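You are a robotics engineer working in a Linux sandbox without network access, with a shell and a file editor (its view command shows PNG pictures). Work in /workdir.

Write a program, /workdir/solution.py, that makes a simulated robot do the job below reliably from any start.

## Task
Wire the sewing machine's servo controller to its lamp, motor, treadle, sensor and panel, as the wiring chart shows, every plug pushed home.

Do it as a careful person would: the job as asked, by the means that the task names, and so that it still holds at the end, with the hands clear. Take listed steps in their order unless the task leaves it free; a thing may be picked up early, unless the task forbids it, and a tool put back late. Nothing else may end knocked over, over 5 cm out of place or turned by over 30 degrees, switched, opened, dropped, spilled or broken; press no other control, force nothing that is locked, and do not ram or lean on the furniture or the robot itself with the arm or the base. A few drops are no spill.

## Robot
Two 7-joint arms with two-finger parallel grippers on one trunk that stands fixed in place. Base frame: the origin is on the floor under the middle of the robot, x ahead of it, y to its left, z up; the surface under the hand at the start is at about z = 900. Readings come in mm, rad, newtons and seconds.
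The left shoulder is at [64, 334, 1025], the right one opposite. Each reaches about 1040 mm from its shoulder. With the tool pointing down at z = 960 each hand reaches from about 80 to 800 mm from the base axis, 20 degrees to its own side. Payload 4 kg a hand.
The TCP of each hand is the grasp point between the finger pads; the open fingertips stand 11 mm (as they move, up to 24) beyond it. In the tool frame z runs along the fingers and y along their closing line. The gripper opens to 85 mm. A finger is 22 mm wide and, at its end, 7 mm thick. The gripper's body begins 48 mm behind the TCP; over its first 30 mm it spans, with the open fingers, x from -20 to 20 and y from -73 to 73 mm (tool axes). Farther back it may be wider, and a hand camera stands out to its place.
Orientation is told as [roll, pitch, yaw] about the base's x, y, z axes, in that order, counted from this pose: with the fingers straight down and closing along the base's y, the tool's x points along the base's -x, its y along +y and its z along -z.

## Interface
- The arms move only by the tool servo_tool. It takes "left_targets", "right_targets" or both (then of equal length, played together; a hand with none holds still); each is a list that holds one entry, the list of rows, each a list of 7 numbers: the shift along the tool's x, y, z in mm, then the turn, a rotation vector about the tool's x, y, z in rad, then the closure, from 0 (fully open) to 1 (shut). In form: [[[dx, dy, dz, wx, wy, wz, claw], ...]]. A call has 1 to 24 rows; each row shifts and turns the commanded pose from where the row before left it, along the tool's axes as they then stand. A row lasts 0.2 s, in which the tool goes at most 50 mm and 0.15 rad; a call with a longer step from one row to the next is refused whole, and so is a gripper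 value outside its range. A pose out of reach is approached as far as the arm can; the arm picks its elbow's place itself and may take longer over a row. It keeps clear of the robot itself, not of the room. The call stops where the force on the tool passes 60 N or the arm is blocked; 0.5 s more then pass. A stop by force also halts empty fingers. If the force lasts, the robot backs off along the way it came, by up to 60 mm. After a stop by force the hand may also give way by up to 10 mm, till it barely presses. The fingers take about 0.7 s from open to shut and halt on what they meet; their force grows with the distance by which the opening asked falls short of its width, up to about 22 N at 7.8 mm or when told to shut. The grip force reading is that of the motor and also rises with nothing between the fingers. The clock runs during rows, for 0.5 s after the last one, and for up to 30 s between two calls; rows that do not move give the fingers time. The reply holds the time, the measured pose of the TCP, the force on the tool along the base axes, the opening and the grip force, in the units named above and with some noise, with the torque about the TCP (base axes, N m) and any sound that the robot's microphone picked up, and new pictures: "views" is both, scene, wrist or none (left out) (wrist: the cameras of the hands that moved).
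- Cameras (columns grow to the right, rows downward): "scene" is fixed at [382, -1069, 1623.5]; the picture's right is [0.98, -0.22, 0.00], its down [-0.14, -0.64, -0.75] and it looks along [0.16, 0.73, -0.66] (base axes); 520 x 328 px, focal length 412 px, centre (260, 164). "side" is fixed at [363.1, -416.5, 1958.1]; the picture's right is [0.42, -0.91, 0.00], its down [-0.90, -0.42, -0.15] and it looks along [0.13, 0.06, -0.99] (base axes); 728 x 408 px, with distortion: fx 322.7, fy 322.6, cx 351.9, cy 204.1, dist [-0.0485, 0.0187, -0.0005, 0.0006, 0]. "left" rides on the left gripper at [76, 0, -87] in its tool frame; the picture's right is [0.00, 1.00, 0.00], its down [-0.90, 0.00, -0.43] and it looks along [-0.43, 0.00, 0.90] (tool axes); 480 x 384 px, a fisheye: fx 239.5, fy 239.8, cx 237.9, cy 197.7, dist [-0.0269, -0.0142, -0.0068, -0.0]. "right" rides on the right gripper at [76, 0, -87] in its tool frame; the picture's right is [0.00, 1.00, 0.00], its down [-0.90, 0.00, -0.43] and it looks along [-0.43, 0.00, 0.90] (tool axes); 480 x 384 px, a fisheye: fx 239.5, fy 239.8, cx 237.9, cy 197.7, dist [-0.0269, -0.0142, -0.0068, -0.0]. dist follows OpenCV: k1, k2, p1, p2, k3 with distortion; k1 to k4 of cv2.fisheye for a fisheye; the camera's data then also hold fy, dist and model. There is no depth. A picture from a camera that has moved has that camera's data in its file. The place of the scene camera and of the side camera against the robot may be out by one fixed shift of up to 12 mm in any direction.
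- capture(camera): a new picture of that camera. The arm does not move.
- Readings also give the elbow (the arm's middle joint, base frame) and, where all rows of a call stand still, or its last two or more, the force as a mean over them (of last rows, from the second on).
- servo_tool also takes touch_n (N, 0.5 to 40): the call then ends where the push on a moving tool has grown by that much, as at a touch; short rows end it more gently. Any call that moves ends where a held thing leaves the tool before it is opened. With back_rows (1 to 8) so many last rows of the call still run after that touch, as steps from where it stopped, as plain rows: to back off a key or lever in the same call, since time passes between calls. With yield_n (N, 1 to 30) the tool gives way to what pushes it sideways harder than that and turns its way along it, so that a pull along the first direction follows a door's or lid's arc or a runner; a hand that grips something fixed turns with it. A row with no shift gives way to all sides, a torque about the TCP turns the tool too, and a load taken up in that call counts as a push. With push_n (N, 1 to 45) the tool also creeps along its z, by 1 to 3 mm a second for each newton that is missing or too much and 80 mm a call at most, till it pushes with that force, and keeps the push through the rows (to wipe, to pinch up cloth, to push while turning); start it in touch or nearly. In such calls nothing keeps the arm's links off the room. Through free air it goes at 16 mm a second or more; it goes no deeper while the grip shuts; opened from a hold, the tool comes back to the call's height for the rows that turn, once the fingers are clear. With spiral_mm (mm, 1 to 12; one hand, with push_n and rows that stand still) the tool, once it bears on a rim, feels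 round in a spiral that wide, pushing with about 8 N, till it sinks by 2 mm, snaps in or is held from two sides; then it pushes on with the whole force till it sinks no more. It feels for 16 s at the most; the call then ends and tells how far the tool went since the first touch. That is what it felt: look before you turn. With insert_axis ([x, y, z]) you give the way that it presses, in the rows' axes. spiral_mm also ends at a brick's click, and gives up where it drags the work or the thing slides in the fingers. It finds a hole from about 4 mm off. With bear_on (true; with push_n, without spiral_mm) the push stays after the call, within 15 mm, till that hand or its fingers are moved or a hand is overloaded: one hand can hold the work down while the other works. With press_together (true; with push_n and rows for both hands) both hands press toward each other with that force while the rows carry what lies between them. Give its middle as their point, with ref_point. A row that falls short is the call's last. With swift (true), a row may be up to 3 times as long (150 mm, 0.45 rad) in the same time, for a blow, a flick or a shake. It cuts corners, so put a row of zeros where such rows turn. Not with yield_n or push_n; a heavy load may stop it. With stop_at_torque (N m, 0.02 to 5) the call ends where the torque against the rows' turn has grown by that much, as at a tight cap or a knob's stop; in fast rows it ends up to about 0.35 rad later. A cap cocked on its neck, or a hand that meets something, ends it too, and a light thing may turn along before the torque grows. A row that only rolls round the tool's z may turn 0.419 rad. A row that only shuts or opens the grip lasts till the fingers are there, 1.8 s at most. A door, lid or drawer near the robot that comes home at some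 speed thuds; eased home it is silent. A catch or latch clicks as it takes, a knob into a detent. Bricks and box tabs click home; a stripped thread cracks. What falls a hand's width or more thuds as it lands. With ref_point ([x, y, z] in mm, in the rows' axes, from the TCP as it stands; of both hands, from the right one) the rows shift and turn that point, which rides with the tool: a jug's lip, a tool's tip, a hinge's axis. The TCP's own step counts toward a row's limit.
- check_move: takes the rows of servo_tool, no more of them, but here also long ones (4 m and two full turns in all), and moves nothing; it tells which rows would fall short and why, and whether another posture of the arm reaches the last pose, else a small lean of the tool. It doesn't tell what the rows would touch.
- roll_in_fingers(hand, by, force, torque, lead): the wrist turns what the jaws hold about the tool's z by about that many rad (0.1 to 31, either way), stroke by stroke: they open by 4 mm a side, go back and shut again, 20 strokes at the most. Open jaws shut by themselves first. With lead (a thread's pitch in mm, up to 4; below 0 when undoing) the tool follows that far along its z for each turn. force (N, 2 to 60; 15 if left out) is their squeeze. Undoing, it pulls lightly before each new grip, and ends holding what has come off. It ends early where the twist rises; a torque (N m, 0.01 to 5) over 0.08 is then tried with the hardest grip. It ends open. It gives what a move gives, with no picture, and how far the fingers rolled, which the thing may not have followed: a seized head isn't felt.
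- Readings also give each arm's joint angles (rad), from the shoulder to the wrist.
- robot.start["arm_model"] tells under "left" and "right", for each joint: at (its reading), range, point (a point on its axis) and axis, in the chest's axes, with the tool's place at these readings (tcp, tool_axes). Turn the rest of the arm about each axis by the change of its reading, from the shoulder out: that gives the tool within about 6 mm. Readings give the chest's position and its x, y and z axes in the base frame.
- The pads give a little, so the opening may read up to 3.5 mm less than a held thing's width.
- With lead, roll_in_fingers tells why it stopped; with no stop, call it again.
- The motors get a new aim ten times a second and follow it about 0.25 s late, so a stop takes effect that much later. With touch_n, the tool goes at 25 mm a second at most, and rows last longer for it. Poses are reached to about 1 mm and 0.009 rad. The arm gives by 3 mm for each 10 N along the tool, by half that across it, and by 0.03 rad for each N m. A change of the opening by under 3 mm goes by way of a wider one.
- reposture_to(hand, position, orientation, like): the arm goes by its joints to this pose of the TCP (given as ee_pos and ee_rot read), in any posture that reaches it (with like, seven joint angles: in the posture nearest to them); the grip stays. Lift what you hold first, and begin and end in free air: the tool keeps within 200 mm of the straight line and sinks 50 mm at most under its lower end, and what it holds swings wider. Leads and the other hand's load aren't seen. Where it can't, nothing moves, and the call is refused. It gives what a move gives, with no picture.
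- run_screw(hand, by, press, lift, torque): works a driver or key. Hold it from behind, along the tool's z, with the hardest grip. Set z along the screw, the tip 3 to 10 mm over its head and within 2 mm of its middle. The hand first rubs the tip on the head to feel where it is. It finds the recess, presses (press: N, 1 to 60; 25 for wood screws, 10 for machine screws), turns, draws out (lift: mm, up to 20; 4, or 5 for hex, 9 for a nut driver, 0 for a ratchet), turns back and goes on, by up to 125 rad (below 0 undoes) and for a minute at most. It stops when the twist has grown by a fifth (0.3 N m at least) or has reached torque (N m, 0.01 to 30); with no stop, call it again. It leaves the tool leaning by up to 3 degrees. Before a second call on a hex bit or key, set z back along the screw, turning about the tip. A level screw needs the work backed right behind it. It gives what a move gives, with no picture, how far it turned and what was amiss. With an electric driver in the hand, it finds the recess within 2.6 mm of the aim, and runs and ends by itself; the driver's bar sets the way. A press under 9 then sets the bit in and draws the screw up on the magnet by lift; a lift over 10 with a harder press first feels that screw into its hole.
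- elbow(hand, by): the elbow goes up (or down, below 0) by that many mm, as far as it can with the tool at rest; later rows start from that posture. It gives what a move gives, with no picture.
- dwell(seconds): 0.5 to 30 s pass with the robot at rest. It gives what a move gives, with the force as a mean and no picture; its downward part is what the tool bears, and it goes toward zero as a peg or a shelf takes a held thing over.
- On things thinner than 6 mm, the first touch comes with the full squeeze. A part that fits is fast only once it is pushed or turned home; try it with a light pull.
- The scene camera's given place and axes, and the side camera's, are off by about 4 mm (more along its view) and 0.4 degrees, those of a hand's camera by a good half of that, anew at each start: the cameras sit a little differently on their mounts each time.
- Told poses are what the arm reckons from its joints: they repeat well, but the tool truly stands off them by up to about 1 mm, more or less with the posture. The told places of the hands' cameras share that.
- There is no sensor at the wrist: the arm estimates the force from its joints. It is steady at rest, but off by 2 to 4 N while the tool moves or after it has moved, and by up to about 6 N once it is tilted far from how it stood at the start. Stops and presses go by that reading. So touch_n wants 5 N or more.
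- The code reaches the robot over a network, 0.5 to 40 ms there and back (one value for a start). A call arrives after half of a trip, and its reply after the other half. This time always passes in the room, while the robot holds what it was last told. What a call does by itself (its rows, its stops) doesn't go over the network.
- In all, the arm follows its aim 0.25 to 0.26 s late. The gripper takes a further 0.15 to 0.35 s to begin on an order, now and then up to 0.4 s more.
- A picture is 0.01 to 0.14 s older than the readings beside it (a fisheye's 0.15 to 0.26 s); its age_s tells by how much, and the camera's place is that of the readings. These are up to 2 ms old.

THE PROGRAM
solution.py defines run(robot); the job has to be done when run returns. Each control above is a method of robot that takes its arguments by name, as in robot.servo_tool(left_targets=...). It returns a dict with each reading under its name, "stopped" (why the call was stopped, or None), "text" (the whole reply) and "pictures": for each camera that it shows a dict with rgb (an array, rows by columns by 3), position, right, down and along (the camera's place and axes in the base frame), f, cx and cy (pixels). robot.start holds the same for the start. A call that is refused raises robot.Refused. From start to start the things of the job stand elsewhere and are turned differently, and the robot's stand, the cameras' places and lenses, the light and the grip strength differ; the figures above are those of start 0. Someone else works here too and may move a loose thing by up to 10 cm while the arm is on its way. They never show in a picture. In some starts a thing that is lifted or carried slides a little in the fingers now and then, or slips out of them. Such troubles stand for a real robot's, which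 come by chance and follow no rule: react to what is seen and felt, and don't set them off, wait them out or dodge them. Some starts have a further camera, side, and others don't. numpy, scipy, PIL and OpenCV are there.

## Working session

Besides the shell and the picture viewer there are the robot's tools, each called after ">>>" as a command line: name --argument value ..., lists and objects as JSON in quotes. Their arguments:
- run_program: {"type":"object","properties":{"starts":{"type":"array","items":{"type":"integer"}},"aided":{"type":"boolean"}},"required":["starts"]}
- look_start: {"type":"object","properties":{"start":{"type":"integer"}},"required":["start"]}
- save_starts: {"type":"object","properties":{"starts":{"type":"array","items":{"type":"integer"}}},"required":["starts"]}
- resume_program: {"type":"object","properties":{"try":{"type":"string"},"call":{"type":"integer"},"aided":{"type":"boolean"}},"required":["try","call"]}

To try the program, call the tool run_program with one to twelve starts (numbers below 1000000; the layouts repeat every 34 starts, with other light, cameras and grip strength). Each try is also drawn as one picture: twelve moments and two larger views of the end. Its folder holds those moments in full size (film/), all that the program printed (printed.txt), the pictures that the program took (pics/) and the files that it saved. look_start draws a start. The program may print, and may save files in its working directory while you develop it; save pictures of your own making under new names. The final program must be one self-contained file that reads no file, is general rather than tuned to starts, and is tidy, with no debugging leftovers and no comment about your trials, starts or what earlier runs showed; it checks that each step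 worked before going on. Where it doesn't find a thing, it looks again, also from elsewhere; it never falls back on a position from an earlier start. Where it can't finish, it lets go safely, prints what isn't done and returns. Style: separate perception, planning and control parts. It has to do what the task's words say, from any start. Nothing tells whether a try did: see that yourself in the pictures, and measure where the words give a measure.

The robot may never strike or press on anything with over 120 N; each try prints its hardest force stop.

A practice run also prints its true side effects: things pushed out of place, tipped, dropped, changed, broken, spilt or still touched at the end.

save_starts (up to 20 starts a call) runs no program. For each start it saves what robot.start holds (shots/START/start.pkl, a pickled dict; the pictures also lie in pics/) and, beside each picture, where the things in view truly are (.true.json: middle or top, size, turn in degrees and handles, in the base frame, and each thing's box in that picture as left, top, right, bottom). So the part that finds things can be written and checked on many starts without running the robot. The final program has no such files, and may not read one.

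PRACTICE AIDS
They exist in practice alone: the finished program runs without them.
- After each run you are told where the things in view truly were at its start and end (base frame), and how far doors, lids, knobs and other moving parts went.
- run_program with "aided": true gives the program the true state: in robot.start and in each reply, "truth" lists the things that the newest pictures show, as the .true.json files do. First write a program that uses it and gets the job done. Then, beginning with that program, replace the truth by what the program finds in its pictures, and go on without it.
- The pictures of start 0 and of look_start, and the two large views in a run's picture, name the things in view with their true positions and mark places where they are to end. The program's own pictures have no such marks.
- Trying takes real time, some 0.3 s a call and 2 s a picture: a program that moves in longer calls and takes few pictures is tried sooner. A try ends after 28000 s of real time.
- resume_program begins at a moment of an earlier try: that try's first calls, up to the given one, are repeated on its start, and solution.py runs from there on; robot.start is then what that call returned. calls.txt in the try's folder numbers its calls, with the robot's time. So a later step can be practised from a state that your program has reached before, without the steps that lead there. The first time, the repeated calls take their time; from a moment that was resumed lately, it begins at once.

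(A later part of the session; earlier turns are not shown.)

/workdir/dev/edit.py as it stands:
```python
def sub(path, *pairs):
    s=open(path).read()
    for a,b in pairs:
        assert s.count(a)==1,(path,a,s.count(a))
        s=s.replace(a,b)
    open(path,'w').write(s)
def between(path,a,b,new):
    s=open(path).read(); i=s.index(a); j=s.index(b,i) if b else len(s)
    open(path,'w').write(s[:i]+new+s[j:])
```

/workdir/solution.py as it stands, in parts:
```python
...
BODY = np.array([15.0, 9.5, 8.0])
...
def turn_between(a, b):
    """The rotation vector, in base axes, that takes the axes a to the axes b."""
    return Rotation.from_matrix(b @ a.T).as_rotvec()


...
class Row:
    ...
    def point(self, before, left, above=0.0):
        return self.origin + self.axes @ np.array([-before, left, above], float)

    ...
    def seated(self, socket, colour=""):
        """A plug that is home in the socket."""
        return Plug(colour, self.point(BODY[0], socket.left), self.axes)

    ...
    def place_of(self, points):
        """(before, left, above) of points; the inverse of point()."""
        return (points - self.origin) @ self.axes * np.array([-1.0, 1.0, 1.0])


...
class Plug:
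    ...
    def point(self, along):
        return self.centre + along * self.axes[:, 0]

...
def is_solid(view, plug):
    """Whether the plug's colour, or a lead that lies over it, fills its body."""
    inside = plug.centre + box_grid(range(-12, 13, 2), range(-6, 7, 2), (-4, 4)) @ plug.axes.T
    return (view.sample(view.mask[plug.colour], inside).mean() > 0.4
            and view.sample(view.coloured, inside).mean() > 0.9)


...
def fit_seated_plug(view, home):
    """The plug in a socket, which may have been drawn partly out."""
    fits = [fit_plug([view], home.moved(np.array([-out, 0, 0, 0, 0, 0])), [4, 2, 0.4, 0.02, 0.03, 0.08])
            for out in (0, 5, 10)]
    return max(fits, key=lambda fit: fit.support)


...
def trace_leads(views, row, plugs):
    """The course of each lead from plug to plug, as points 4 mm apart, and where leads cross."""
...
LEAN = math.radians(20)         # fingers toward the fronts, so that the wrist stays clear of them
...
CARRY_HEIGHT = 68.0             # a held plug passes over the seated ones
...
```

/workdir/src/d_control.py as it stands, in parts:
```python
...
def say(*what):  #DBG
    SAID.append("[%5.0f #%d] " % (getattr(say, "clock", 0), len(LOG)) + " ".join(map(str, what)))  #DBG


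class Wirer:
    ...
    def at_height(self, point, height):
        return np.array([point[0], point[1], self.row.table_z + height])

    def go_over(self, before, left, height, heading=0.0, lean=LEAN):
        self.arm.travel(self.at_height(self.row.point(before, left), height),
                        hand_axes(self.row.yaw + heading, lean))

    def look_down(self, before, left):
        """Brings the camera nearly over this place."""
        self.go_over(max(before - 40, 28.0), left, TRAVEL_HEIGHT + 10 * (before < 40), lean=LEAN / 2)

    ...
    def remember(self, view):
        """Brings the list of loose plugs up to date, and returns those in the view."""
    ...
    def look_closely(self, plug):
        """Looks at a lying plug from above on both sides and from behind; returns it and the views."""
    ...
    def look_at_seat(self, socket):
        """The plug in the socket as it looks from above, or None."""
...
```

```bash
cd /workdir && python build.py final && grep -n -E "DBG|say\(|label|LOG|pickle|DROPS|NAIVE|RESUME|STAGE" solution.py; awk 'length>120' solution.py; sed -n '/^# Control/,/def get_ready/p' solution.py
```

```text
1599 lines
# Control
# ======================================================================================

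FULL_OPENING = 85.2
NO_MOVE = np.zeros(3)
LEFT_REST = np.array([360.0, 330.0, 1210.0])
# A posture of the right arm in which its wrist has room to turn both ways.
WORK_POINTS = np.array([[420.0, -320.0, 1180.0], [470.0, -400.0, 1200.0], [390.0, -480.0, 1190.0]])
WORK_POSTURE = [-1.73, 0.3, -2.11, 1.69, -2.74, -1.29, -0.41]
ELBOW_SWING = 0.7
HELD_WIDTH = 14.0           # the least opening with a plug between the fingers
GENTLE = 8.0                # the push at which a move among the leads stops
ARM_STIFFNESS = 2.3         # N for each mm, toward the fronts
AIM_OFFSETS = [(0.0, 0.0), (0.0, 1.5), (0.0, -1.5), (1.3, 0.0), (-1.3, 0.0)]
MAX_SETBACKS = 30


class Trouble(Exception):
    """A step that did not work."""


class OutOfReach(Trouble):
    """The arm's posture keeps it from a pose."""


class Arm:
    """One arm, moved by its grip point."""

    def __init__(self, robot, side):
        self.robot, self.side = robot, side
        self.opening = FULL_OPENING
        self.grip_offset = np.array([0.0, 0.0, GRIP_DEPTH])
        self.heard_pop = False
        model = robot.start["arm_model"][side]
        self.shoulder = np.add(model["point"][1], robot.start["chest position"])
        self.wrist_depth = np.linalg.norm(np.subtract(model["tcp"], model["point"][5]))
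        self.note(robot.start)

    def note(self, reply):
        def reading(name):
            return np.array(reply[f"{self.side}_{name}"], float)

        self.axes = Rotation.from_euler("xyz", reading("ee_rot")).as_matrix() @ POINTING_DOWN
        self.point = reading("ee_pos") + self.axes @ self.grip_offset
        self.force = reading("force")
        self.width = float(reading("gripper_width"))
        self.elbow = reading("elbow")
        self.text = reply.get("text", "")
        self.stopped = reply.get("stopped")
        self.heard_pop |= "pop" in self.text

    def order(self, control, **arguments):
        try:
            self.note(control(**arguments))
        except self.robot.Refused as refusal:
            raise OutOfReach(f"the {self.side} arm refused a move: {refusal}") from refusal

    def shift(self, shift=NO_MOVE, rotation=NO_MOVE, step=40.0, rest=0, **options):
        """Shifts the grip point in a straight line and turns the hand about it."""
        count = max(1, math.ceil(max(np.linalg.norm(shift) / step, np.linalg.norm(rotation) / 0.14)))
        closure = 1.0 - self.opening / FULL_OPENING
        rows, axes = [], self.axes
        for _ in range(count):
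            turned = turn(rotation / count) @ axes
            stride = shift / count - (turned - axes) @ self.grip_offset
            rows.append([*(stride @ axes), *(rotation / count @ axes), closure])
            axes = turned
        rows = np.array(rows + [[0.0] * 6 + [closure]] * rest).tolist()
        for first in range(0, len(rows), 24):
            self.order(self.robot.servo_tool, **{f"{self.side}_targets": [rows[first:first + 24]]}, **options)
            if self.stopped:
                break

    def go(self, point, axes=None, **options):
        axes = self.axes if axes is None else axes
        self.shift(point - self.point, turn_between(self.axes, axes), **options)
        if self.stopped:
            raise Trouble(f"the {self.side} arm: {self.stopped}")

    def go_gently(self, point, axes=None):
        self.go(point, axes, step=5.0, touch_n=GENTLE)

    def is_at(self, point, axes, within):
        return (np.linalg.norm(point - self.point) < within
                and np.linalg.norm(turn_between(self.axes, axes)) < 0.02 * within)

    def settle(self, point, axes, within=0.6):
        """Goes there and corrects what the arm falls short by."""
        for _ in range(4):
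            if self.is_at(point, axes, within):
                return
            self.go(point, axes, step=15.0, rest=1)
        if not self.is_at(point, axes, 4.0):
            raise OutOfReach(f"the {self.side} arm does not reach {point.round()}")

    def travel(self, point, axes, **options):
        """Goes there in short legs, between which the elbow is kept swung outward."""
        start, start_axes = self.point, self.axes
        rotation = turn_between(start_axes, axes)
        bearings = [math.atan2(y, x) for x, y, _ in np.array([start, point]) - self.shoulder]
        legs = math.ceil(max(np.linalg.norm(point - start) / 130.0, np.linalg.norm(rotation) / 0.7,
                             np.ptp(bearings) / 0.22, 1))
        for share in np.arange(1, legs + 1) / legs:
            self.tend_elbow()
            self.go(start + share * (point - start), turn(share * rotation) @ start_axes,
                    rest=int(share == 1), **options)
        self.settle(point, axes, within=4.0)

    def tend_elbow(self):
        reach = unit(self.point - (GRIP_DEPTH + self.wrist_depth) * self.axes[:, 2] - self.shoulder)
        top = unit(UP - reach * reach[2])
        up, out = np.array([top, np.cross(reach, top)]) @ (self.elbow - self.shoulder)
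        swing = math.atan2(out, up)
        if abs(swing - ELBOW_SWING) > 0.25 and swing > 0.0:
            rise = (math.hypot(up, out) * math.cos(ELBOW_SWING) - up) * top[2]
            self.order(self.robot.elbow, hand=self.side, by=float(rise))

    def take_work_posture(self):
        """Where the arm finds no way into that posture, it tries from other places."""
        for start in (self.point, *WORK_POINTS[::-1]):
            self.go(start)
            for end in WORK_POINTS:
                with contextlib.suppress(OutOfReach):
                    return self.order(self.robot.reposture_to, hand=self.side, position=end.tolist(),
                                      orientation=[0.0, -LEAN, 0.0], like=WORK_POSTURE)

    def regain_posture(self):
        self.shift((WORK_POINTS[0, 2] - self.point[2]) * UP)
        self.go(WORK_POINTS[0], hand_axes(0.0))
        self.take_work_posture()

    def set_opening(self, opening):
        self.opening = opening
        self.shift(rest=3)

    def picture(self):
        reply = self.robot.capture(camera=self.side)
        self.heard_pop |= "pop" in reply["text"]
        return reply["pictures"][self.side]

    def own(self, plug):
        """A plug's pose in the hand's axes; placed() is the inverse."""
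        return Plug(plug.colour, (plug.centre - self.point) @ self.axes, self.axes.T @ plug.axes)

    def placed(self, held):
        return Plug(held.colour, self.point + self.axes @ held.centre, self.axes @ held.axes)

    def recentre(self, plug):
        """Moves the grip point toward where the camera sees the middle between the pads."""
        aside = 0.7 * self.own(plug).centre[1]
        self.grip_offset[1] += aside
        self.point = self.point + aside * self.axes[:, 1]


class Wirer:
    """The steps of the job, and what is known of the bench."""

    def __init__(self, robot):
        self.robot = robot
        self.arm = Arm(robot, "right")
        self.mount = np.zeros(6)
        self.row = None
        self.wiring = {}
        self.done = {}          # for each filled socket, its plug as seen once it was home
        self.in_doubt = False   # whether a plug may not be home after all
        self.loose = []
        self.traps = set()      # the (upper, lower) leads where the upper lies round a plug of the lower
        self.failures = {socket: 0 for socket in SOCKETS}
        self.held = None        # the plug between the fingers, in the hand's axes
        self.aside = None       # the hand's pose for putting it down if it cannot be plugged in

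    def at_height(self, point, height):
        return np.array([point[0], point[1], self.row.table_z + height])

    def go_over(self, before, left, height, heading=0.0, lean=LEAN):
        self.arm.travel(self.at_height(self.row.point(before, left), height),
                        hand_axes(self.row.yaw + heading, lean))

    def look_down(self, before, left):
        """Brings the camera nearly over this place."""
        self.go_over(max(before - 40, 28.0), left, TRAVEL_HEIGHT + 10 * (before < 40), lean=LEAN / 2)

    def things(self):
        return fixed_things(self.row, self.done)

    def wanted(self):
        """The colours of the sockets that are still empty."""
        return [colour for socket, colour in self.wiring.items() if socket not in self.done]

    # ------------------------------------------------------------ looking

    def view(self):
        return View(self.arm.picture(), self.mount)

    def find_devices(self):
        for x, y in ((420, -320), (400, -270), (400, -370), (470, -300), (350, -340)):
            self.arm.travel(np.array([x, y, 1130.0]), hand_axes(0.0))
            self.row = find_row(self.view())
            if self.row:
                return
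        raise Trouble("the controller was not found")

    def read_wiring(self):
        for before, left, height, lean in ((170, -20, 260, 0.9), (200, -60, 280, 1.0), (130, -40, 250, 0.8)):
            self.go_over(before, left, height, lean=lean)
            colours = read_chart(self.view(), self.row)
            if colours:
                self.wiring = wiring_from(colours)
                return
        raise Trouble("the chart could not be read")

    def survey(self):
        """Goes along the fronts to measure the sockets and the camera's mount."""
        places = [(150, 220, 175), (70, 255, 92), (75, 170, 92, -0.6), (65, 60, 92), (150, 0, 175),
                  (75, -100, 92, 0.6), (65, -210, 92), (65, -300, 92), (150, -220, 175)]
        pictures = []
        for before, aside in ((55, 20), (55, -20), (75, 0), (90, 40), (90, -40)):
            for place in places:
                self.go_over(*place)
                pictures.append(self.arm.picture())
            self.row, self.mount, seen = calibrate(pictures, self.row)
            places = [(before, socket.left + aside, 85) for socket in SOCKETS if socket not in seen]
            if not places:
                return
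        raise Trouble("not all sockets were found")

    def remember(self, view):
        """Brings the list of loose plugs up to date, and returns those in the view."""
        found = find_lying_plugs(view, self.row, set(self.wanted()))
        found.sort(key=lambda plug: -plug.support)
        old = sorted(self.loose, key=lambda plug: bool(view.shows(view.project(plug.centre), 0.1)))
        self.loose = []
        for plug in found + old:
            twins = [other for other in self.loose if other.colour == plug.colour]
            if len(twins) < self.wanted().count(plug.colour) and all(plug.distance_to(twin) > 17 for twin in twins):
                self.loose.append(plug)
        return found

    def forget(self, colour):
        self.loose = [plug for plug in self.loose if plug.colour != colour]

    def look_round(self, first_left):
        """Looks over the table, from more places while a loose plug is missing; closely if all are."""
        lefts = sorted((220, 0, -220), key=lambda left: abs(left - first_left))
        for left in [np.clip(first_left, -260, 220)] + lefts:
            self.go_over(150, left, 175)
            self.remember(self.view())
            if len(self.loose) == len(self.wanted()):
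                return
        for before, left in itertools.product((30, 170, 290), range(300, -401, -100)):
            if not self.loose:
                self.look_down(before, left)
                self.remember(self.view())

    def study_leads(self):
        """Looks over the whole bench and then closely at each crossing; returns the courses and crossings."""
        views, self.loose = [], []
        for left, lean in [(left, LEAN) for left in (-220, 0, 220)] + [(left, -LEAN / 2) for left in (220, 0, -220)]:
            self.go_over(150, left, 175, lean=lean)
            views.append(self.view())
            self.remember(views[-1])
        crossings = trace_leads(views, self.row, self.loose)[1]
        for crossing in sorted(crossings, key=lambda crossing: crossing.point[1]):
            before, left, _ = self.row.place_of(np.append(crossing.point, 0.0))
            if np.linalg.norm(views[-1].origin[:2] - crossing.point) > 50 or len(views) == 6:
                self.go_over(max(before - 70, 50.0), left, CARRY_HEIGHT + 12, lean=0.0)
                views.append(self.view())
        return trace_leads(views, self.row, self.loose)

    def look_closely(self, plug):
        """Looks at a lying plug from above on both sides and from behind; returns it and the views."""
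        views, sightings = [], []
        twins = [other for other in self.loose if other.colour == plug.colour and other.distance_to(plug) > 17]
        side = math.copysign(48.0, (self.arm.point - plug.centre) @ self.row.axes[:, 1])
        for aside in (side, -side, 0.0):
            before, left, _ = self.row.place_of(plug.centre)
            if aside:
                self.look_down(before, left + aside)
            else:
                heading = np.clip(plug.heading, -0.8, 0.8)
                self.go_over(max(before + 32 * math.cos(heading), 50.0), left - 32 * math.sin(heading),
                             CARRY_HEIGHT + 12, heading)
            views.append(self.view())
            found = [other for other in self.remember(views[-1])
                     if other.colour == plug.colour and all(other.distance_to(twin) > 12 for twin in twins)]
            if found:
                nearest = min(found, key=plug.distance_to)
                height = max(nearest.centre[2], plug.centre[2]) - self.row.table_z
                if np.linalg.norm((nearest.centre - plug.centre)[:2]) < 32 + height:
                    plug = nearest
                    sightings.append(plug)
        plug = locate_plug(views, sightings or [plug], self.row.table_z)
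        if plug.support < (0.3 if sightings else 0.75):
            raise Trouble(f"the {plug.colour} plug is not where it was")
        return plug, views

    def look_at_seat(self, socket):
        """The plug in the socket as it looks from above, or None."""
        self.look_down(BODY[0], socket.left)
        view = self.view()
        home = self.row.seated(socket, self.wiring[socket])
        plug = fit_seated_plug(view, home)
        return plug if plug.support > 0.4 and is_solid(view, plug) else None

    # ------------------------------------------------------------ taking and putting down

    def grip(self, plug, grasp):
        """Comes down along the fingers, follows the grasp's path and shuts them."""
        arm = self.arm
        entry, *rest = grasp.path
        down = grasp.axes[:, 2]
        arm.opening = 0.0 if grasp.sweeps else grasp.hold.opening
        arm.go(entry + down * (self.row.table_z + CARRY_HEIGHT + 8 - entry[2]) / down[2], grasp.axes,
               step=20, rest=3 * grasp.sweeps)
        arm.go(entry - 16 * down, grasp.axes, step=12)
        arm.go_gently(entry, grasp.axes)
        for point in rest:
            if not arm.is_at(point, grasp.axes, 1.0):
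                arm.go_gently(point, grasp.axes)
            if not arm.opening:
                arm.set_opening(grasp.hold.opening)
        arm.set_opening(0.0)
        if arm.width < 1.5:
            raise Trouble(f"the fingers missed the {plug.colour} plug")
        self.held = arm.own(plug)

    def lift(self, exit_points):
        """Draws the gripped plug out, raises it and checks that nothing else came with it."""
        arm, plug = self.arm, self.held
        if not 17.0 < arm.width < 20.5:
            raise Trouble(f"the fingers did not shut on the {plug.colour} plug's sides alone")
        self.held = squared(self.held)
        for point in exit_points:
            arm.go_gently(point)
        arm.go_gently(self.at_height(arm.point, CARRY_HEIGHT))
        view = self.view()
        self.check_grip(view)
        if is_cable_caught(view, arm.placed(self.held)):
            raise Trouble(f"another cable is caught on the {plug.colour} plug")

    def check_grip(self, view):
        """Measures anew how the plug sits in the fingers."""
        arm = self.arm
        guess = arm.placed(self.held)
        plug = fit_held_plug(view, guess)
        if arm.width < HELD_WIDTH or plug.support < 0.4:
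            raise Trouble(f"the {plug.colour} plug has slipped")
        if plug.support > 0.85:
            arm.recentre(plug)
        self.held = arm.own(plug)

    def take(self, plug, failures):
        """Lifts a lying plug or, where it cannot be taken as it lies, drags it into the open."""
        row = self.row
        plug, views = self.look_closely(plug)
        tail = trace_tail(views, plug, row.table_z)
        cables = find_cables(views, plug, tail, row.table_z)
        others = [other for other in self.loose if other.distance_to(plug) > 17]
        things = np.vstack([self.things(), body_points(others)])
        grasp = plan_grasp(plug, tail, cables, things, row.table_z, failures)
        if not grasp:
            raise Trouble(f"there is no room for the hand at the {plug.colour} plug")
        self.aside = plan_aside(views, plug, grasp, self.things(), row)
        self.grip(plug, grasp)
        if grasp.hold.is_tug:
            raise Trouble(f"the {plug.colour} plug has to be dragged into the open")
        if abs(self.arm.width - 2 * BODY[2]) < 1.0:
            self.lay_flat(failures)
            raise Trouble(f"the {plug.colour} plug stood on its edge")
        self.lift(plan_exit(plug, grasp, cables, self.done, row))

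    def put_down(self):
        """Carries the held plug to its free spot, or drags it there if it has not been lifted."""
        arm, row = self.arm, self.row
        point, axes = self.aside
        before, left, above = row.place_of(arm.point)
        if arm.point[2] > row.table_z + SWEEP_HEIGHT + 5:
            arm.go(row.point(max(before, TRAVEL_BEFORE - 15), left, above), step=5)
            arm.go_gently(self.at_height(arm.point, CARRY_HEIGHT))
            arm.travel(self.at_height(point, CARRY_HEIGHT), axes, touch_n=GENTLE)
        arm.go_gently(point, axes)

    def lay_flat(self, failures):
        """Puts the held plug, which stood on its edge, down on its side."""
        arm = self.arm
        point, upright = self.aside
        self.put_down()
        arm.go_gently(self.at_height(point, SWEEP_HEIGHT + 2))
        arm.travel(*plan_roll(point, upright, self.things(), self.row.table_z, failures), touch_n=GENTLE)
        self.held = None
        arm.set_opening(NARROW_OPENING - 3)
        arm.go_gently(arm.point - 35 * arm.axes[:, 2])
        arm.travel(self.at_height(arm.point, CARRY_HEIGHT + 20), upright, touch_n=GENTLE)

    def let_go(self):
        """Puts down what the hand holds, opens it and raises it."""
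        arm = self.arm
        if self.held and self.aside and arm.width > 1.5:
            with contextlib.suppress(Trouble):
                self.put_down()
        self.held = None
        if arm.width < NARROW_OPENING or not arm.opening:
            arm.set_opening(max(NARROW_OPENING, arm.width + 6))
        rise = max(0.0, self.row.table_z + TRAVEL_HEIGHT - arm.point[2])
        arm.shift(rise / arm.axes[2, 2] * arm.axes[:, 2], step=12)

    # ------------------------------------------------------------ plugging in

    def check_fit(self, socket):
        if not can_push_home(self.held, self.row.seated(socket), self.things()):
            raise Trouble(f"the {self.held.colour} plug has slid in the fingers")

    def carry_to(self, socket):
        arm, row = self.arm, self.row
        self.check_fit(socket)
        axes = pose_for(self.held, NO_MOVE, row.axes)[1]
        before, left, _ = row.place_of(arm.point)
        if before < TRAVEL_BEFORE - 10:
            arm.go_gently(self.at_height(row.point(TRAVEL_BEFORE, left), CARRY_HEIGHT))
        arm.travel(self.at_height(row.point(TRAVEL_BEFORE, socket.left), CARRY_HEIGHT), axes, touch_n=GENTLE)

    def line_up(self, socket):
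        """Holds the plug before the socket; returns the socket's mouth as the same picture shows it."""
        arm, row, connector = self.arm, self.row, socket.connector
        centre = row.point(BODY[0] + connector.length + STANDOFF, socket.left)
        arm.go(*pose_for(self.held, centre, row.axes), step=8, rest=1)
        view = self.view()
        self.check_grip(view)
        self.check_fit(socket)
        mouth = find_socket(view, row, socket, 2.5,
                            (min(9.0, connector.width / 2 + 4), connector.height / 2 + 2.5))
        return row.mouth(socket) if mouth is None else mouth

    def push(self, mouth, length, strides):
        """Pushes the held plug in until it bears, and eases off; tells whether it snapped."""
        arm, inward = self.arm, self.row.axes[:, 0]
        unloaded = arm.force
        snapped = False
        for stride in strides:
            felt = arm.force - unloaded
            sideways = felt - inward * (felt @ inward)
            arm.shift(stride * inward + 0.1 * sideways * (np.linalg.norm(sideways) > 3), step=2.5)
            snapped |= "snap" in arm.text
            push = (unloaded - arm.force) @ inward
            gap = (mouth - arm.placed(self.held).point(BODY[0])) @ inward
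            if arm.stopped or push > (15 if snapped else 9 if gap > length - 1.5 else 24):
                break
        arm.shift(-push / ARM_STIFFNESS * inward, step=4)
        return snapped

    def plug_in(self, socket):
        arm, row, length = self.arm, self.row, socket.connector.length
        for left, up in AIM_OFFSETS:
            mouth = self.line_up(socket) + row.axes @ [0.0, left, up]
            arm.settle(*pose_for(self.held, mouth - (BODY[0] + length + 3.0) * row.axes[:, 0], row.axes))
            snapped = self.push(mouth, length, [7.5, length - 3.0] + [2.5] * 7)
            if snapped or arm.width < HELD_WIDTH:
                return self.leave_seated(socket, snapped)
            arm.shift(-(length + 5) * row.axes[:, 0], step=4)
        raise Trouble(f"the {self.held.colour} plug does not go into {socket.name}")

    def leave_seated(self, socket, felt_home):
        """Lets go of the plug in the socket and notes how it sits. In doubt, an inspection follows."""
        self.held = None
        self.done[socket] = home = self.row.seated(socket, self.wiring[socket])
        self.let_go()
        plug = self.look_at_seat(socket)
        if felt_home and plug and sits_like(plug, home, 4.0, 0.1):
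            self.done[socket] = plug
        else:
            self.in_doubt = True

    def wire(self, plug, socket):
        self.take(plug, self.failures[socket])
        self.carry_to(socket)
        self.plug_in(socket)

    def press_home(self, plug, socket):
        """Grips a plug that may have come partly out of its socket and pushes it in till it bears."""
        self.go_over(50, socket.left, TRAVEL_HEIGHT)
        self.aside = None
        hold = Hold(plug.point(GRIP_ALONG), self.row.yaw, NARROW_OPENING, 0.0, False)
        self.grip(plug, Grasp(hold, hand_axes(self.row.yaw), [hold.point]))
        self.push(self.row.mouth(socket), socket.connector.length, [2.5] * 12)
        self.leave_seated(socket, self.arm.width > HELD_WIDTH)

    def inspect(self):
        """Looks at the seated plugs, presses home those that have moved and strikes off those that are gone."""
        self.arm.heard_pop = self.in_doubt = False
        moved, filled = [], len(self.done)
        for socket in sorted(self.done, key=lambda socket: -socket.left):
            plug = self.look_at_seat(socket)
            if not plug:
                del self.done[socket]
            elif not sits_like(plug, self.done[socket], 1.5, 0.06):
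                moved.append((plug, socket))
        for plug, socket in moved:
            self.press_home(plug, socket)
        if len(self.done) < filled or self.arm.heard_pop or self.in_doubt:
            raise Trouble("a plug is not home")

    # ------------------------------------------------------------ the whole job

    def reluctance(self, plug, socket):
        return 0.3 * self.failures[socket] + np.linalg.norm(plug.centre - self.arm.point) / 3000

    def get_ready(self, tries=3):
```

```bash
cd /workdir && export PYTHONPATH=/workdir/dev:$PYTHONPATH && cat > /tmp/e6.py <<'E'
from edit import *
D='/workdir/src/d_control.py'
between(D,'    def look_at_seat(self, socket):','    # ------------------------------------------------------------ taking and putting down','''    def look_at_seat(self, socket):
        """The plug in the socket as it looks from above, or None if it shows from no side."""
        home = self.row.seated(socket, self.wiring[socket])
        for aside in (0, 25, -25):
            self.look_down(BODY[0], socket.left + aside)
            view = self.view("inspect")
            plug = fit_seated_plug(view, home)
            say("seat", socket.name, (plug.centre - home.centre) @ home.axes, np.degrees(turn_between(home.axes, plug.axes)), round(plug.support, 2))  #DBG
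            if plug.support > 0.4 and is_solid(view, plug):
                return plug
        return None

''')
between(D,'        views, self.loose = [], []\n','    def look_closely(self, plug):','''        views, spots, self.loose = [], [], []
        for lean, lefts in ((LEAN, (-220, 0, 220)), (-LEAN / 2, (220, 0, -220))):
            for left in lefts:
                self.go_over(150, left, 175, lean=lean)
                views.append(self.view("study"))
                self.remember(views[-1])
        _, crossings = trace_leads(views, self.row, self.loose)
        for crossing in sorted(crossings, key=lambda crossing: crossing.point[1]):
            if all(np.linalg.norm(crossing.point - spot) > 40 for spot in spots):
                spots.append(crossing.point)
                before, left, _ = self.row.place_of(self.at_height(crossing.point, 0.0))
                self.go_over(max(before - 70, 50.0), left, CARRY_HEIGHT + 12, lean=0.0)
                views.append(self.view("crossing"))
        return trace_leads(views, self.row, self.loose)

''')
sub(D,('''        """Where the arm finds no way into that posture, it tries from other places."""''','''        """Where the arm finds no way into that posture, it tries from other places, or else stays as it is."""'''),
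('MAX_SETBACKS = 30\n','MAX_SETBACKS = 30\n'),
('AIM_OFFSETS = [','# Left and up from the socket\'s middle, for each attempt at it.\nAIM_OFFSETS = ['),
('ELBOW_SWING = 0.7\n','ELBOW_SWING = 0.7           # outward from its highest place, about the line from shoulder to wrist\n'))
E
python /tmp/e6.py && python build.py final && grep -n -E "DBG|say\(|label|LOG|pickle|DROPS|NAIVE|RESUME|STAGE" solution.py; awk 'length>120' solution.py; rm -rf src_v5; cp -r src src_v5; md5sum solution.py; cat > dev/verdict.py <<'E'
import sys,re,glob
for run in sys.argv[1:]:
    print(run, sorted(x.split('/')[-1] for x in glob.glob(f'/workdir/runs/{run}/*')))
E
python dev/verdict.py 019_start39
```

```text
1605 lines
a792d3eeedf5f4ccac8951815abd3ffd  solution.py
019_start39 ['calls.txt', 'film', 'film.png', 'log.pkl', 'pics', 'printed.txt', 'say.txt', 'solution.py']
```

>>> run_program --starts '[102,103,104,108,110,112,113,115,117,119,120,121]'

```text
start 102: the program ran to its end; ended at 608 s after 481 calls; force stops 0; side effects: none; picture: runs/020_start102/film.png
truly, at the start (base frame, mm): yellow lead middle [444.0, -254.0, 903.0]; yellow plug middle [555.0, -199.0, 908.0], turned -78.0 degrees; yellow plug middle [568.0, -257.0, 908.0], turned -78.0 degrees; red lead middle [357.0, -71.0, 903.0]; red plug middle [479.0, -98.0, 908.0], turned -116.0 degrees; red plug middle [452.0, -151.0, 908.0], turned -116.0 degrees; green lead middle [387.0, -442.0, 904.0]; green plug middle [520.0, -447.0, 908.0], turned -107.0 degrees; green plug middle [489.0, -504.0, 908.0], turned -99.0 degrees; orange lead middle [366.0, -624.0, 903.0]; orange plug middle [476.0, -560.0, 908.0], turned -73.0 degrees; orange plug middle [493.0, -617.0, 908.0], turned -73.0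 degrees; blue lead middle [389.0, -401.0, 904.0]; blue plug middle [491.0, -337.0, 908.0], turned -72.0 degrees; blue plug middle [516.0, -388.0, 908.0], turned -74.0 degrees
truly, at the end (base frame, mm): yellow lead middle [520.0, -174.0, 927.0]; yellow plug middle [628.0, -68.0, 948.0], turned -90.0 degrees; yellow plug middle [628.0, -278.0, 948.0], turned -90.0 degrees; red lead middle [513.0, -249.0, 924.0]; red plug middle [627.0, -177.0, 948.0], turned -90.0 degrees; red plug middle [627.0, -323.0, 948.0], turned -90.0 degrees; green lead middle [540.0, -478.0, 930.0]; green plug middle [629.0, -368.0, 948.0], turned -89.0 degrees; green plug middle [629.0, -543.0, 948.0], turned -90.0 degrees; orange lead middle [520.0, -519.0, 924.0]; orange plug middle [630.0, -413.0, 948.0], turned -90.0 degrees; orange plug middle [629.0, -623.0, 948.0], turned -90.0 degrees; blue lead middle [527.0, -578.0, 927.0]; blue plug middle [627.0, -458.0, 948.0], turned -90.0 degrees; blue plug middle [627.0, -708.0, 948.0], turned -90.0 degrees
All plugs are home.

start 103: the program ran to its end; ended at 547 s after 443 calls; force stops 0; side effects: none; picture: runs/020_start103/film.png
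truly, at the start (base frame, mm): yellow lead middle [446.0, -119.0, 903.0]; yellow plug middle [574.0, -119.0, 908.0], turned -112.0 degrees; yellow plug middle [552.0, -175.0, 908.0], turned -112.0 degrees; red lead middle [353.0, -45.0, 903.0]; red plug middle [476.0, -23.0, 908.0], turned -94.0 degrees; red plug middle [471.0, -83.0, 908.0], turned -94.0 degrees; green lead middle [452.0, -411.0, 904.0]; green plug middle [561.0, -354.0, 908.0], turned -72.0 degrees; green plug middle [579.0, -412.0, 908.0], turned -72.0 degrees; orange lead middle [348.0, -420.0, 903.0]; orange plug middle [475.0, -408.0, 908.0], turned -98.0 degrees; orange plug middle [466.0, -467.0, 908.0], turned -98.0 degrees; blue lead middle [440.0, -266.0, 903.0]; blue plug middle [560.0, -232.0, 908.0], turned -88.0 degrees; blue plug middle [561.0, -292.0, 908.0], turned -88.0 degrees; cone of thread middle [100.0, -620.0, 908.0], turned -90.0 degrees
truly, at the end (base frame, mm): yellow lead middle [520.0, -78.0, 928.0]; yellow plug middle [627.0, 32.0, 949.0], turned -90.0 degrees; yellow plug middle [627.0, -178.0, 948.0], turned -90.0 degrees; red lead middle [513.0, -147.0, 924.0]; red plug middle [627.0, -77.0, 947.0], turned -92.0 degrees; red plug middle [627.0, -222.0, 948.0], turned -91.0 degrees; green lead middle [516.0, -348.0, 925.0]; green plug middle [629.0, -267.0, 948.0], turned -91.0 degrees; green plug middle [629.0, -443.0, 948.0], turned -91.0 degrees; orange lead middle [520.0, -419.0, 925.0]; orange plug middle [630.0, -313.0, 948.0], turned -89.0 degrees; orange plug middle [629.0, -523.0, 948.0], turned -90.0 degrees; blue lead middle [526.0, -480.0, 928.0]; blue plug middle [627.0, -358.0, 949.0], turned -90.0 degrees; blue plug middle [627.0, -607.0, 948.0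], turned -91.0 degrees
All plugs are home.

start 104: the program ran to its end; ended at 637 s after 492 calls; force stops 0; side effects: none; picture: runs/020_start104/film.png
truly, at the start (base frame, mm): yellow lead middle [409.0, -220.0, 903.0]; yellow plug middle [492.0, -128.0, 908.0], turned -56.0 degrees; yellow plug middle [525.0, -176.0, 908.0], turned -59.0 degrees; red lead middle [483.0, -38.0, 903.0]; red plug middle [576.0, 45.0, 908.0], turned -62.0 degrees; red plug middle [603.0, -8.0, 908.0], turned -62.0 degrees; green lead middle [395.0, -399.0, 903.0]; green plug middle [510.0, -346.0, 908.0], turned -79.0 degrees; green plug middle [521.0, -404.0, 908.0], turned -79.0 degrees; orange lead middle [449.0, -596.0, 903.0]; orange plug middle [543.0, -510.0, 908.0], turned -61.0 degrees; orange plug middle [572.0, -563.0, 908.0], turned -61.0 degrees; blue lead middle [478.0, -229.0, 904.0]; blue plug middle [599.0, -201.0, 908.0], turned -90.0 degrees; blue plug middle [599.0, -261.0, 908.0], turned -90.0 degrees; cone of thread middle [100.0, -620.0, 908.0], turned -90.0 degrees
truly, at the end (base frame, mm): yellow lead middle [522.0, -84.0, 926.0]; yellow plug middle [628.0, 33.0, 948.0], turned -91.0 degrees; yellow plug middle [628.0, -177.0, 948.0], turned -90.0 degrees; red lead middle [519.0, -124.0, 925.0]; red plug middle [627.0, -77.0, 948.0], turned -90.0 degrees; red plug middle [627.0, -222.0, 948.0], turned -91.0 degrees; green lead middle [516.0, -364.0, 923.0]; green plug middle [629.0, -268.0, 948.0], turned -90.0 degrees; green plug middle [629.0, -443.0, 948.0], turned -90.0 degrees; orange lead middle [520.0, -417.0, 926.0]; orange plug middle [630.0, -313.0, 948.0], turned -90.0 degrees; orange plug middle [630.0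, -522.0, 948.0], turned -91.0 degrees; blue lead middle [526.0, -481.0, 928.0]; blue plug middle [627.0, -358.0, 948.0], turned -90.0 degrees; blue plug middle [627.0, -607.0, 949.0], turned -91.0 degrees
All plugs are home.

start 108: the program ran to its end; ended at 527 s after 427 calls; force stops 0; side effects: none; picture: runs/020_start108/film.png
truly, at the start (base frame, mm): yellow lead middle [406.0, -127.0, 903.0]; yellow plug middle [530.0, -118.0, 908.0], turned -100.0 degrees; yellow plug middle [520.0, -177.0, 908.0], turned -100.0 degrees; red lead middle [300.0, -50.0, 903.0]; red plug middle [408.0, 11.0, 908.0], turned -74.0 degrees; red plug middle [425.0, -46.0, 908.0], turned -74.0 degrees; green lead middle [374.0, -362.0, 904.0]; green plug middle [501.0, -353.0, 908.0], turned -95.0 degrees; green plug middle [488.0, -411.0, 908.0], turned -104.0 degrees; orange lead middle [341.0, -487.0, 903.0]; orange plug middle [468.0, -483.0, 908.0], turned -102.0 degrees; orange plug middle [456.0, -541.0, 908.0], turned -102.0 degrees; blue lead middle [336.0, -294.0, 903.0]; blue plug middle [448.0, -237.0, 908.0], turned -76.0 degrees; blue plug middle [457.0, -288.0, 908.0], turned -75.0 degrees
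truly, at the end (base frame, mm): yellow lead middle [470.0, -74.0, 927.0]; yellow plug middle [577.0, 32.0, 949.0], turned -90.0 degrees; yellow plug middle [577.0, -178.0, 948.0], turned -90.0 degrees; red lead middle [463.0, -149.0, 924.0]; red plug middle [577.0, -78.0, 948.0], turned -90.0 degrees; red plug middle [577.0, -222.0, 948.0], turned -91.0 degrees; green lead middle [466.0, -357.0, 924.0]; green plug middle [579.0, -268.0, 948.0], turned -90.0 degrees; green plug middle [579.0, -443.0, 948.0], turned -90.0 degrees; orange lead middle [470.0, -417.0, 925.0]; orange plug middle [580.0, -313.0, 948.0], turned -90.0 degrees; orange plug middle [579.0, -522.0, 948.0], turned -90.0 degrees; blue lead middle [476.0, -482.0, 927.0]; blue plug middle [577.0, -358.0, 948.0], turned -90.0 degrees; blue plug middle [577.0, -607.0, 948.0], turned -91.0 degrees
All plugs are home.

start 110: the program ran to its end; ended at 629 s after 506 calls; force stops 0; side effects: none; picture: runs/020_start110/film.png
truly, at the start (base frame, mm): yellow lead middle [344.0, -252.0, 904.0]; yellow plug middle [441.0, -176.0, 908.0], turned -67.0 degrees; yellow plug middle [464.0, -222.0, 908.0], turned -64.0 degrees; red lead middle [286.0, -79.0, 903.0]; red plug middle [405.0, -42.0, 908.0], turned -87.0 degrees; red plug middle [408.0, -102.0, 908.0], turned -87.0 degrees; green lead middle [334.0, -434.0, 903.0]; green plug middle [460.0, -437.0, 908.0], turned -105.0 degrees; green plug middle [445.0, -495.0, 908.0], turned -105.0 degrees; orange lead middle [376.0, -585.0, 903.0]; orange plug middle [502.0, -578.0, 908.0], turned -101.0 degrees; orange plug middle [491.0, -637.0, 908.0], turned -101.0 degrees; blue lead middle [345.0, -294.0, 904.0];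 blue plug middle [477.0, -300.0, 908.0], turned -99.0 degrees; blue plug middle [449.0, -345.0, 908.0], turned -102.0 degrees
truly, at the end (base frame, mm): yellow lead middle [470.0, -124.0, 925.0]; yellow plug middle [577.0, -18.0, 948.0], turned -88.0 degrees; yellow plug middle [578.0, -228.0, 948.0], turned -90.0 degrees; red lead middle [463.0, -200.0, 926.0]; red plug middle [577.0, -127.0, 949.0], turned -90.0 degrees; red plug middle [577.0, -273.0, 948.0], turned -90.0 degrees; green lead middle [466.0, -407.0, 925.0]; green plug middle [579.0, -318.0, 948.0], turned -90.0 degrees; green plug middle [579.0, -492.0, 948.0], turned -91.0 degrees; orange lead middle [470.0, -466.0, 926.0]; orange plug middle [580.0, -363.0, 948.0], turned -90.0 degrees; orange plug middle [580.0, -572.0, 948.0], turned -90.0 degrees; blue lead middle [476.0, -531.0, 928.0]; blue plug middle [577.0, -408.0, 949.0], turned -90.0 degrees; blue plug middle [577.0, -657.0, 948.0], turned -91.0 degrees
All plugs are home.

start 112: the program ran to its end; ended at 552 s after 450 calls; force stops 0; side effects: none; picture: runs/020_start112/film.png
truly, at the start (base frame, mm): yellow lead middle [335.0, -233.0, 903.0]; yellow plug middle [458.0, -215.0, 908.0], turned -96.0 degrees; yellow plug middle [453.0, -274.0, 908.0], turned -96.0 degrees; red lead middle [390.0, -18.0, 903.0]; red plug middle [512.0, -40.0, 908.0], turned -114.0 degrees; red plug middle [487.0, -95.0, 908.0], turned -114.0 degrees; green lead middle [390.0, -539.0, 903.0]; green plug middle [488.0, -460.0, 908.0], turned -64.0 degrees; green plug middle [514.0, -514.0, 908.0], turned -64.0 degrees; orange lead middle [383.0, -625.0, 903.0]; orange plug middle [503.0, -584.0, 908.0],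 turned -85.0 degrees; orange plug middle [509.0, -644.0, 908.0], turned -85.0 degrees; blue lead middle [423.0, -349.0, 903.0]; blue plug middle [547.0, -336.0, 908.0], turned -98.0 degrees; blue plug middle [538.0, -396.0, 908.0], turned -98.0 degrees
truly, at the end (base frame, mm): yellow lead middle [471.0, -176.0, 924.0]; yellow plug middle [578.0, -68.0, 948.0], turned -89.0 degrees; yellow plug middle [578.0, -278.0, 948.0], turned -90.0 degrees; red lead middle [463.0, -250.0, 925.0]; red plug middle [577.0, -178.0, 948.0], turned -90.0 degrees; red plug middle [577.0, -323.0, 948.0], turned -91.0 degrees; green lead middle [466.0, -453.0, 924.0]; green plug middle [579.0, -368.0, 948.0], turned -90.0 degrees; green plug middle [579.0, -543.0, 948.0], turned -90.0 degrees; orange lead middle [474.0, -532.0, 927.0]; orange plug middle [580.0, -413.0, 948.0], turned -90.0 degrees; orange plug middle [580.0, -623.0, 948.0], turned -90.0 degrees; blue lead middle [476.0, -572.0, 928.0]; blue plug middle [577.0, -458.0, 948.0], turned -90.0 degrees; blue plug middle [577.0, -707.0, 948.0], turned -92.0 degrees
All plugs are home.

start 113: the program ran to its end; ended at 550 s after 446 calls; force stops 0; side effects: none; picture: runs/020_start113/film.png
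truly, at the start (base frame, mm): yellow lead middle [344.0, -173.0, 903.0]; yellow plug middle [468.0, -173.0, 908.0], turned -104.0 degrees; yellow plug middle [454.0, -231.0, 908.0], turned -104.0 degrees; red lead middle [397.0, -16.0, 903.0]; red plug middle [521.0, -12.0, 908.0], turned -103.0 degrees; red plug middle [508.0, -71.0, 908.0], turned -103.0 degrees; green lead middle [385.0, -379.0, 903.0]; green plug middle [500.0, -430.0, 908.0], turned -128.0 degrees; green plug middle [463.0, -478.0, 908.0], turned -128.0 degrees; orange lead middle [369.0, -556.0, 903.0]; orange plug middle [495.0, -541.0, 908.0], turned -97.0 degrees; orange plug middle [487.0, -601.0, 908.0], turned -97.0 degrees; blue lead middle [407.0, -276.0, 903.0]; blue plug middle [532.0, -273.0, 908.0], turned -102.0 degrees; blue plug middle [519.0, -331.0, 908.0], turned -102.0 degrees; cone of thread middle [50.0, -670.0, 908.0], turned -90.0 degrees
truly, at the end (base frame, mm): yellow lead middle [470.0, -124.0, 927.0]; yellow plug middle [578.0, -18.0, 948.0], turned -90.0 degrees; yellow plug middle [578.0, -228.0, 948.0], turned -90.0 degrees; red lead middle [463.0, -199.0, 924.0]; red plug middle [577.0, -127.0, 948.0], turned -90.0 degrees; red plug middle [577.0, -272.0, 948.0], turned -91.0 degrees; green lead middle [466.0, -402.0, 924.0]; green plug middle [579.0, -318.0, 948.0], turned -90.0 degrees; green plug middle [579.0, -493.0, 948.0], turned -91.0 degrees; orange lead middle [470.0, -471.0, 924.0]; orange plug middle [580.0, -363.0, 948.0], turned -89.0 degrees; orange plug middle [580.0, -573.0, 948.0], turned -90.0 degrees; blue lead middle [476.0, -531.0, 928.0]; blue plug middle [577.0, -408.0, 948.0], turned -90.0 degrees; blue plug middle [577.0, -657.0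, 949.0], turned -91.0 degrees
All plugs are home.

start 115: the program ran to its end; ended at 589 s after 458 calls; force stops 0; side effects: none; picture: runs/020_start115/film.png
truly, at the start (base frame, mm): yellow lead middle [432.0, -241.0, 903.0]; yellow plug middle [513.0, -146.0, 908.0], turned -54.0 degrees; yellow plug middle [548.0, -195.0, 908.0], turned -54.0 degrees; red lead middle [432.0, 21.0, 903.0]; red plug middle [557.0, 15.0, 908.0], turned -107.0 degrees; red plug middle [539.0, -43.0, 908.0], turned -107.0 degrees; green lead middle [437.0, -481.0, 909.0]; green plug middle [557.0, -451.0, 908.0], turned -89.0 degrees; green plug middle [559.0, -511.0, 908.0], turned -89.0 degrees; orange lead middle [322.0, -468.0, 903.0]; orange plug middle [446.0, -444.0, 908.0], turned -93.0 degrees; orange plug middle [443.0, -504.0, 908.0], turned -93.0 degrees; blue lead middle [438.0, -437.0, 903.0]; blue plug middle [530.0, -352.0, 908.0], turned -61.0 degrees; blue plug middle [559.0, -404.0, 908.0], turned -61.0 degrees
truly, at the end (base frame, mm): yellow lead middle [520.0, -124.0, 925.0]; yellow plug middle [628.0, -18.0, 948.0], turned -89.0 degrees; yellow plug middle [628.0, -228.0, 948.0], turned -90.0 degrees; red lead middle [513.0, -200.0, 925.0]; red plug middle [627.0, -127.0, 949.0], turned -90.0 degrees; red plug middle [627.0, -273.0, 948.0], turned -90.0 degrees; green lead middle [530.0, -444.0, 927.0]; green plug middle [629.0, -319.0, 948.0], turned -87.0 degrees; green plug middle [629.0, -493.0, 948.0], turned -90.0 degrees; orange lead middle [524.0, -485.0, 925.0]; orange plug middle [630.0, -363.0, 948.0], turned -89.0 degrees; orange plug middle [630.0, -573.0, 948.0], turned -90.0 degrees; blue lead middle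 [534.0, -512.0, 927.0]; blue plug middle [627.0, -408.0, 948.0], turned -90.0 degrees; blue plug middle [627.0, -657.0, 948.0], turned -91.0 degrees
All plugs are home.

start 117: the program ran to its end; ended at 659 s after 532 calls; force stops 0; side effects: none; picture: runs/020_start117/film.png
truly, at the start (base frame, mm): yellow lead middle [422.0, -170.0, 905.0]; yellow plug middle [540.0, -134.0, 908.0], turned -87.0 degrees; yellow plug middle [543.0, -194.0, 908.0], turned -87.0 degrees; red lead middle [300.0, -108.0, 903.0]; red plug middle [423.0, -86.0, 908.0], turned -94.0 degrees; red plug middle [418.0, -146.0, 908.0], turned -94.0 degrees; green lead middle [334.0, -342.0, 904.0]; green plug middle [459.0, -374.0, 908.0], turned -113.0 degrees; green plug middle [428.0, -421.0, 908.0], turned -119.0 degrees; orange lead middle [414.0, -633.0, 903.0]; orange plug middle [525.0, -572.0, 908.0], turned -75.0 degrees; orange plug middle [541.0, -630.0, 908.0], turned -75.0 degrees; blue lead middle [413.0, -335.0, 904.0]; blue plug middle [513.0, -251.0, 908.0], turned -64.0 degrees; blue plug middle [529.0, -311.0, 908.0], turned -60.0 degrees
truly, at the end (base frame, mm): yellow lead middle [470.0, -72.0, 925.0]; yellow plug middle [578.0, 32.0, 948.0], turned -90.0 degrees; yellow plug middle [578.0, -178.0, 948.0], turned -90.0 degrees; red lead middle [463.0, -149.0, 926.0]; red plug middle [577.0, -78.0, 948.0], turned -90.0 degrees; red plug middle [577.0, -222.0, 949.0], turned -90.0 degrees; green lead middle [466.0, -355.0, 925.0]; green plug middle [579.0, -268.0, 948.0], turned -90.0 degrees; green plug middle [579.0, -443.0, 948.0], turned -90.0 degrees; orange lead middle [470.0, -418.0, 925.0]; orange plug middle [580.0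, -313.0, 948.0], turned -90.0 degrees; orange plug middle [580.0, -522.0, 948.0], turned -90.0 degrees; blue lead middle [490.0, -472.0, 928.0]; blue plug middle [577.0, -358.0, 948.0], turned -90.0 degrees; blue plug middle [577.0, -607.0, 948.0], turned -92.0 degrees
All plugs are home.

start 119: the program ran to its end; ended at 544 s after 428 calls; force stops 0; side effects: none; picture: runs/020_start119/film.png
truly, at the start (base frame, mm): yellow lead middle [263.0, -220.0, 903.0]; yellow plug middle [383.0, -187.0, 908.0], turned -88.0 degrees; yellow plug middle [385.0, -247.0, 908.0], turned -88.0 degrees; red lead middle [362.0, -105.0, 903.0]; red plug middle [481.0, -68.0, 908.0], turned -87.0 degrees; red plug middle [484.0, -128.0, 908.0], turned -87.0 degrees; green lead middle [337.0, -414.0, 903.0]; green plug middle [463.0, -430.0, 908.0], turned -111.0 degrees; green plug middle [441.0, -486.0, 908.0], turned -111.0 degrees; orange lead middle [301.0, -587.0, 903.0]; orange plug middle [427.0, -571.0, 908.0], turned -96.0 degrees; orange plug middle [420.0, -631.0, 908.0], turned -96.0 degrees; blue lead middle [353.0, -288.0, 903.0]; blue plug middle [476.0, -254.0, 908.0], turned -96.0 degrees; blue plug middle [471.0, -314.0, 908.0], turned -96.0 degrees
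truly, at the end (base frame, mm): yellow lead middle [420.0, -124.0, 927.0]; yellow plug middle [528.0, -17.0, 948.0], turned -90.0 degrees; yellow plug middle [528.0, -228.0, 948.0], turned -90.0 degrees; red lead middle [413.0, -200.0, 924.0]; red plug middle [527.0, -128.0, 948.0], turned -90.0 degrees; red plug middle [527.0, -272.0, 948.0], turned -91.0 degrees; green lead middle [416.0, -409.0, 924.0]; green plug middle [529.0, -318.0, 948.0], turned -90.0 degrees; green plug middle [529.0, -493.0, 948.0], turned -90.0 degrees; orange lead middle [428.0, -482.0, 928.0]; orange plug middle [530.0, -363.0, 948.0], turned -89.0 degrees; orange plug middle [530.0, -572.0, 948.0], turned -90.0 degrees; blue lead middle [427.0, -532.0, 924.0]; blue plug middle [527.0, -408.0, 948.0], turned -90.0 degrees; blue plug middle [527.0, -658.0, 948.0], turned -90.0 degrees
All plugs are home.

start 120: the program ran to its end; ended at 508 s after 408 calls; force stops 0; side effects: none; picture: runs/020_start120/film.png
truly, at the start (base frame, mm): yellow lead middle [400.0, -95.0, 903.0]; yellow plug middle [524.0, -87.0, 908.0], turned -101.0 degrees; yellow plug middle [513.0, -146.0, 908.0], turned -101.0 degrees; red lead middle [432.0, 45.0, 903.0]; red plug middle [556.0, 56.0, 908.0], turned -99.0 degrees; red plug middle [546.0, -3.0, 908.0], turned -99.0 degrees; green lead middle [431.0, -353.0, 903.0]; green plug middle [557.0, -357.0, 908.0], turned -106.0 degrees; green plug middle [541.0, -414.0, 908.0], turned -106.0 degrees; orange lead middle [437.0, -532.0, 903.0]; orange plug middle [563.0, -550.0, 908.0], turned -112.0 degrees; orange plug middle [540.0, -606.0, 908.0], turned -112.0 degrees; blue lead middle [469.0, -269.0, 903.0];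 blue plug middle [585.0, -222.0, 908.0], turned -82.0 degrees; blue plug middle [593.0, -282.0, 908.0], turned -82.0 degrees
truly, at the end (base frame, mm): yellow lead middle [522.0, -85.0, 926.0]; yellow plug middle [628.0, 32.0, 948.0], turned -89.0 degrees; yellow plug middle [627.0, -177.0, 948.0], turned -90.0 degrees; red lead middle [517.0, -131.0, 927.0]; red plug middle [627.0, -77.0, 949.0], turned -90.0 degrees; red plug middle [627.0, -222.0, 948.0], turned -91.0 degrees; green lead middle [516.0, -351.0, 923.0]; green plug middle [628.0, -267.0, 948.0], turned -91.0 degrees; green plug middle [629.0, -442.0, 948.0], turned -91.0 degrees; orange lead middle [520.0, -421.0, 925.0]; orange plug middle [630.0, -313.0, 948.0], turned -89.0 degrees; orange plug middle [630.0, -522.0, 948.0], turned -90.0 degrees; blue lead middle [526.0, -481.0, 927.0]; blue plug middle [627.0, -358.0, 949.0], turned -89.0 degrees; blue plug middle [627.0, -607.0, 948.0], turned -91.0 degrees
All plugs are home.

start 121: the program ran to its end; ended at 617 s after 496 calls; force stops 0; side effects: none; picture: runs/020_start121/film.png
truly, at the start (base frame, mm): yellow lead middle [288.0, -131.0, 903.0]; yellow plug middle [413.0, -128.0, 908.0], turned -103.0 degrees; yellow plug middle [400.0, -186.0, 908.0], turned -103.0 degrees; red lead middle [269.0, -31.0, 903.0]; red plug middle [386.0, 12.0, 908.0], turned -84.0 degrees; red plug middle [393.0, -47.0, 908.0], turned -84.0 degrees; green lead middle [362.0, -378.0, 903.0]; green plug middle [488.0, -362.0, 908.0], turned -97.0 degrees; green plug middle [481.0, -422.0, 908.0], turned -97.0 degrees; orange lead middle [300.0, -601.0, 903.0]; orange plug middle [403.0, -528.0, 908.0], turned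 -68.0 degrees; orange plug middle [425.0, -583.0, 908.0], turned -68.0 degrees; blue lead middle [361.0, -223.0, 903.0]; blue plug middle [485.0, -217.0, 908.0], turned -99.0 degrees; blue plug middle [473.0, -276.0, 908.0], turned -102.0 degrees
truly, at the end (base frame, mm): yellow lead middle [420.0, -73.0, 927.0]; yellow plug middle [528.0, 33.0, 948.0], turned -90.0 degrees; yellow plug middle [528.0, -178.0, 948.0], turned -90.0 degrees; red lead middle [413.0, -149.0, 924.0]; red plug middle [527.0, -77.0, 948.0], turned -90.0 degrees; red plug middle [527.0, -222.0, 948.0], turned -91.0 degrees; green lead middle [435.0, -379.0, 928.0]; green plug middle [529.0, -268.0, 948.0], turned -90.0 degrees; green plug middle [529.0, -442.0, 948.0], turned -90.0 degrees; orange lead middle [424.0, -428.0, 924.0]; orange plug middle [530.0, -313.0, 948.0], turned -89.0 degrees; orange plug middle [530.0, -522.0, 948.0], turned -90.0 degrees; blue lead middle [430.0, -472.0, 924.0]; blue plug middle [527.0, -358.0, 948.0], turned -90.0 degrees; blue plug middle [527.0, -607.0, 948.0], turned -91.0 degrees
All plugs are home.
```

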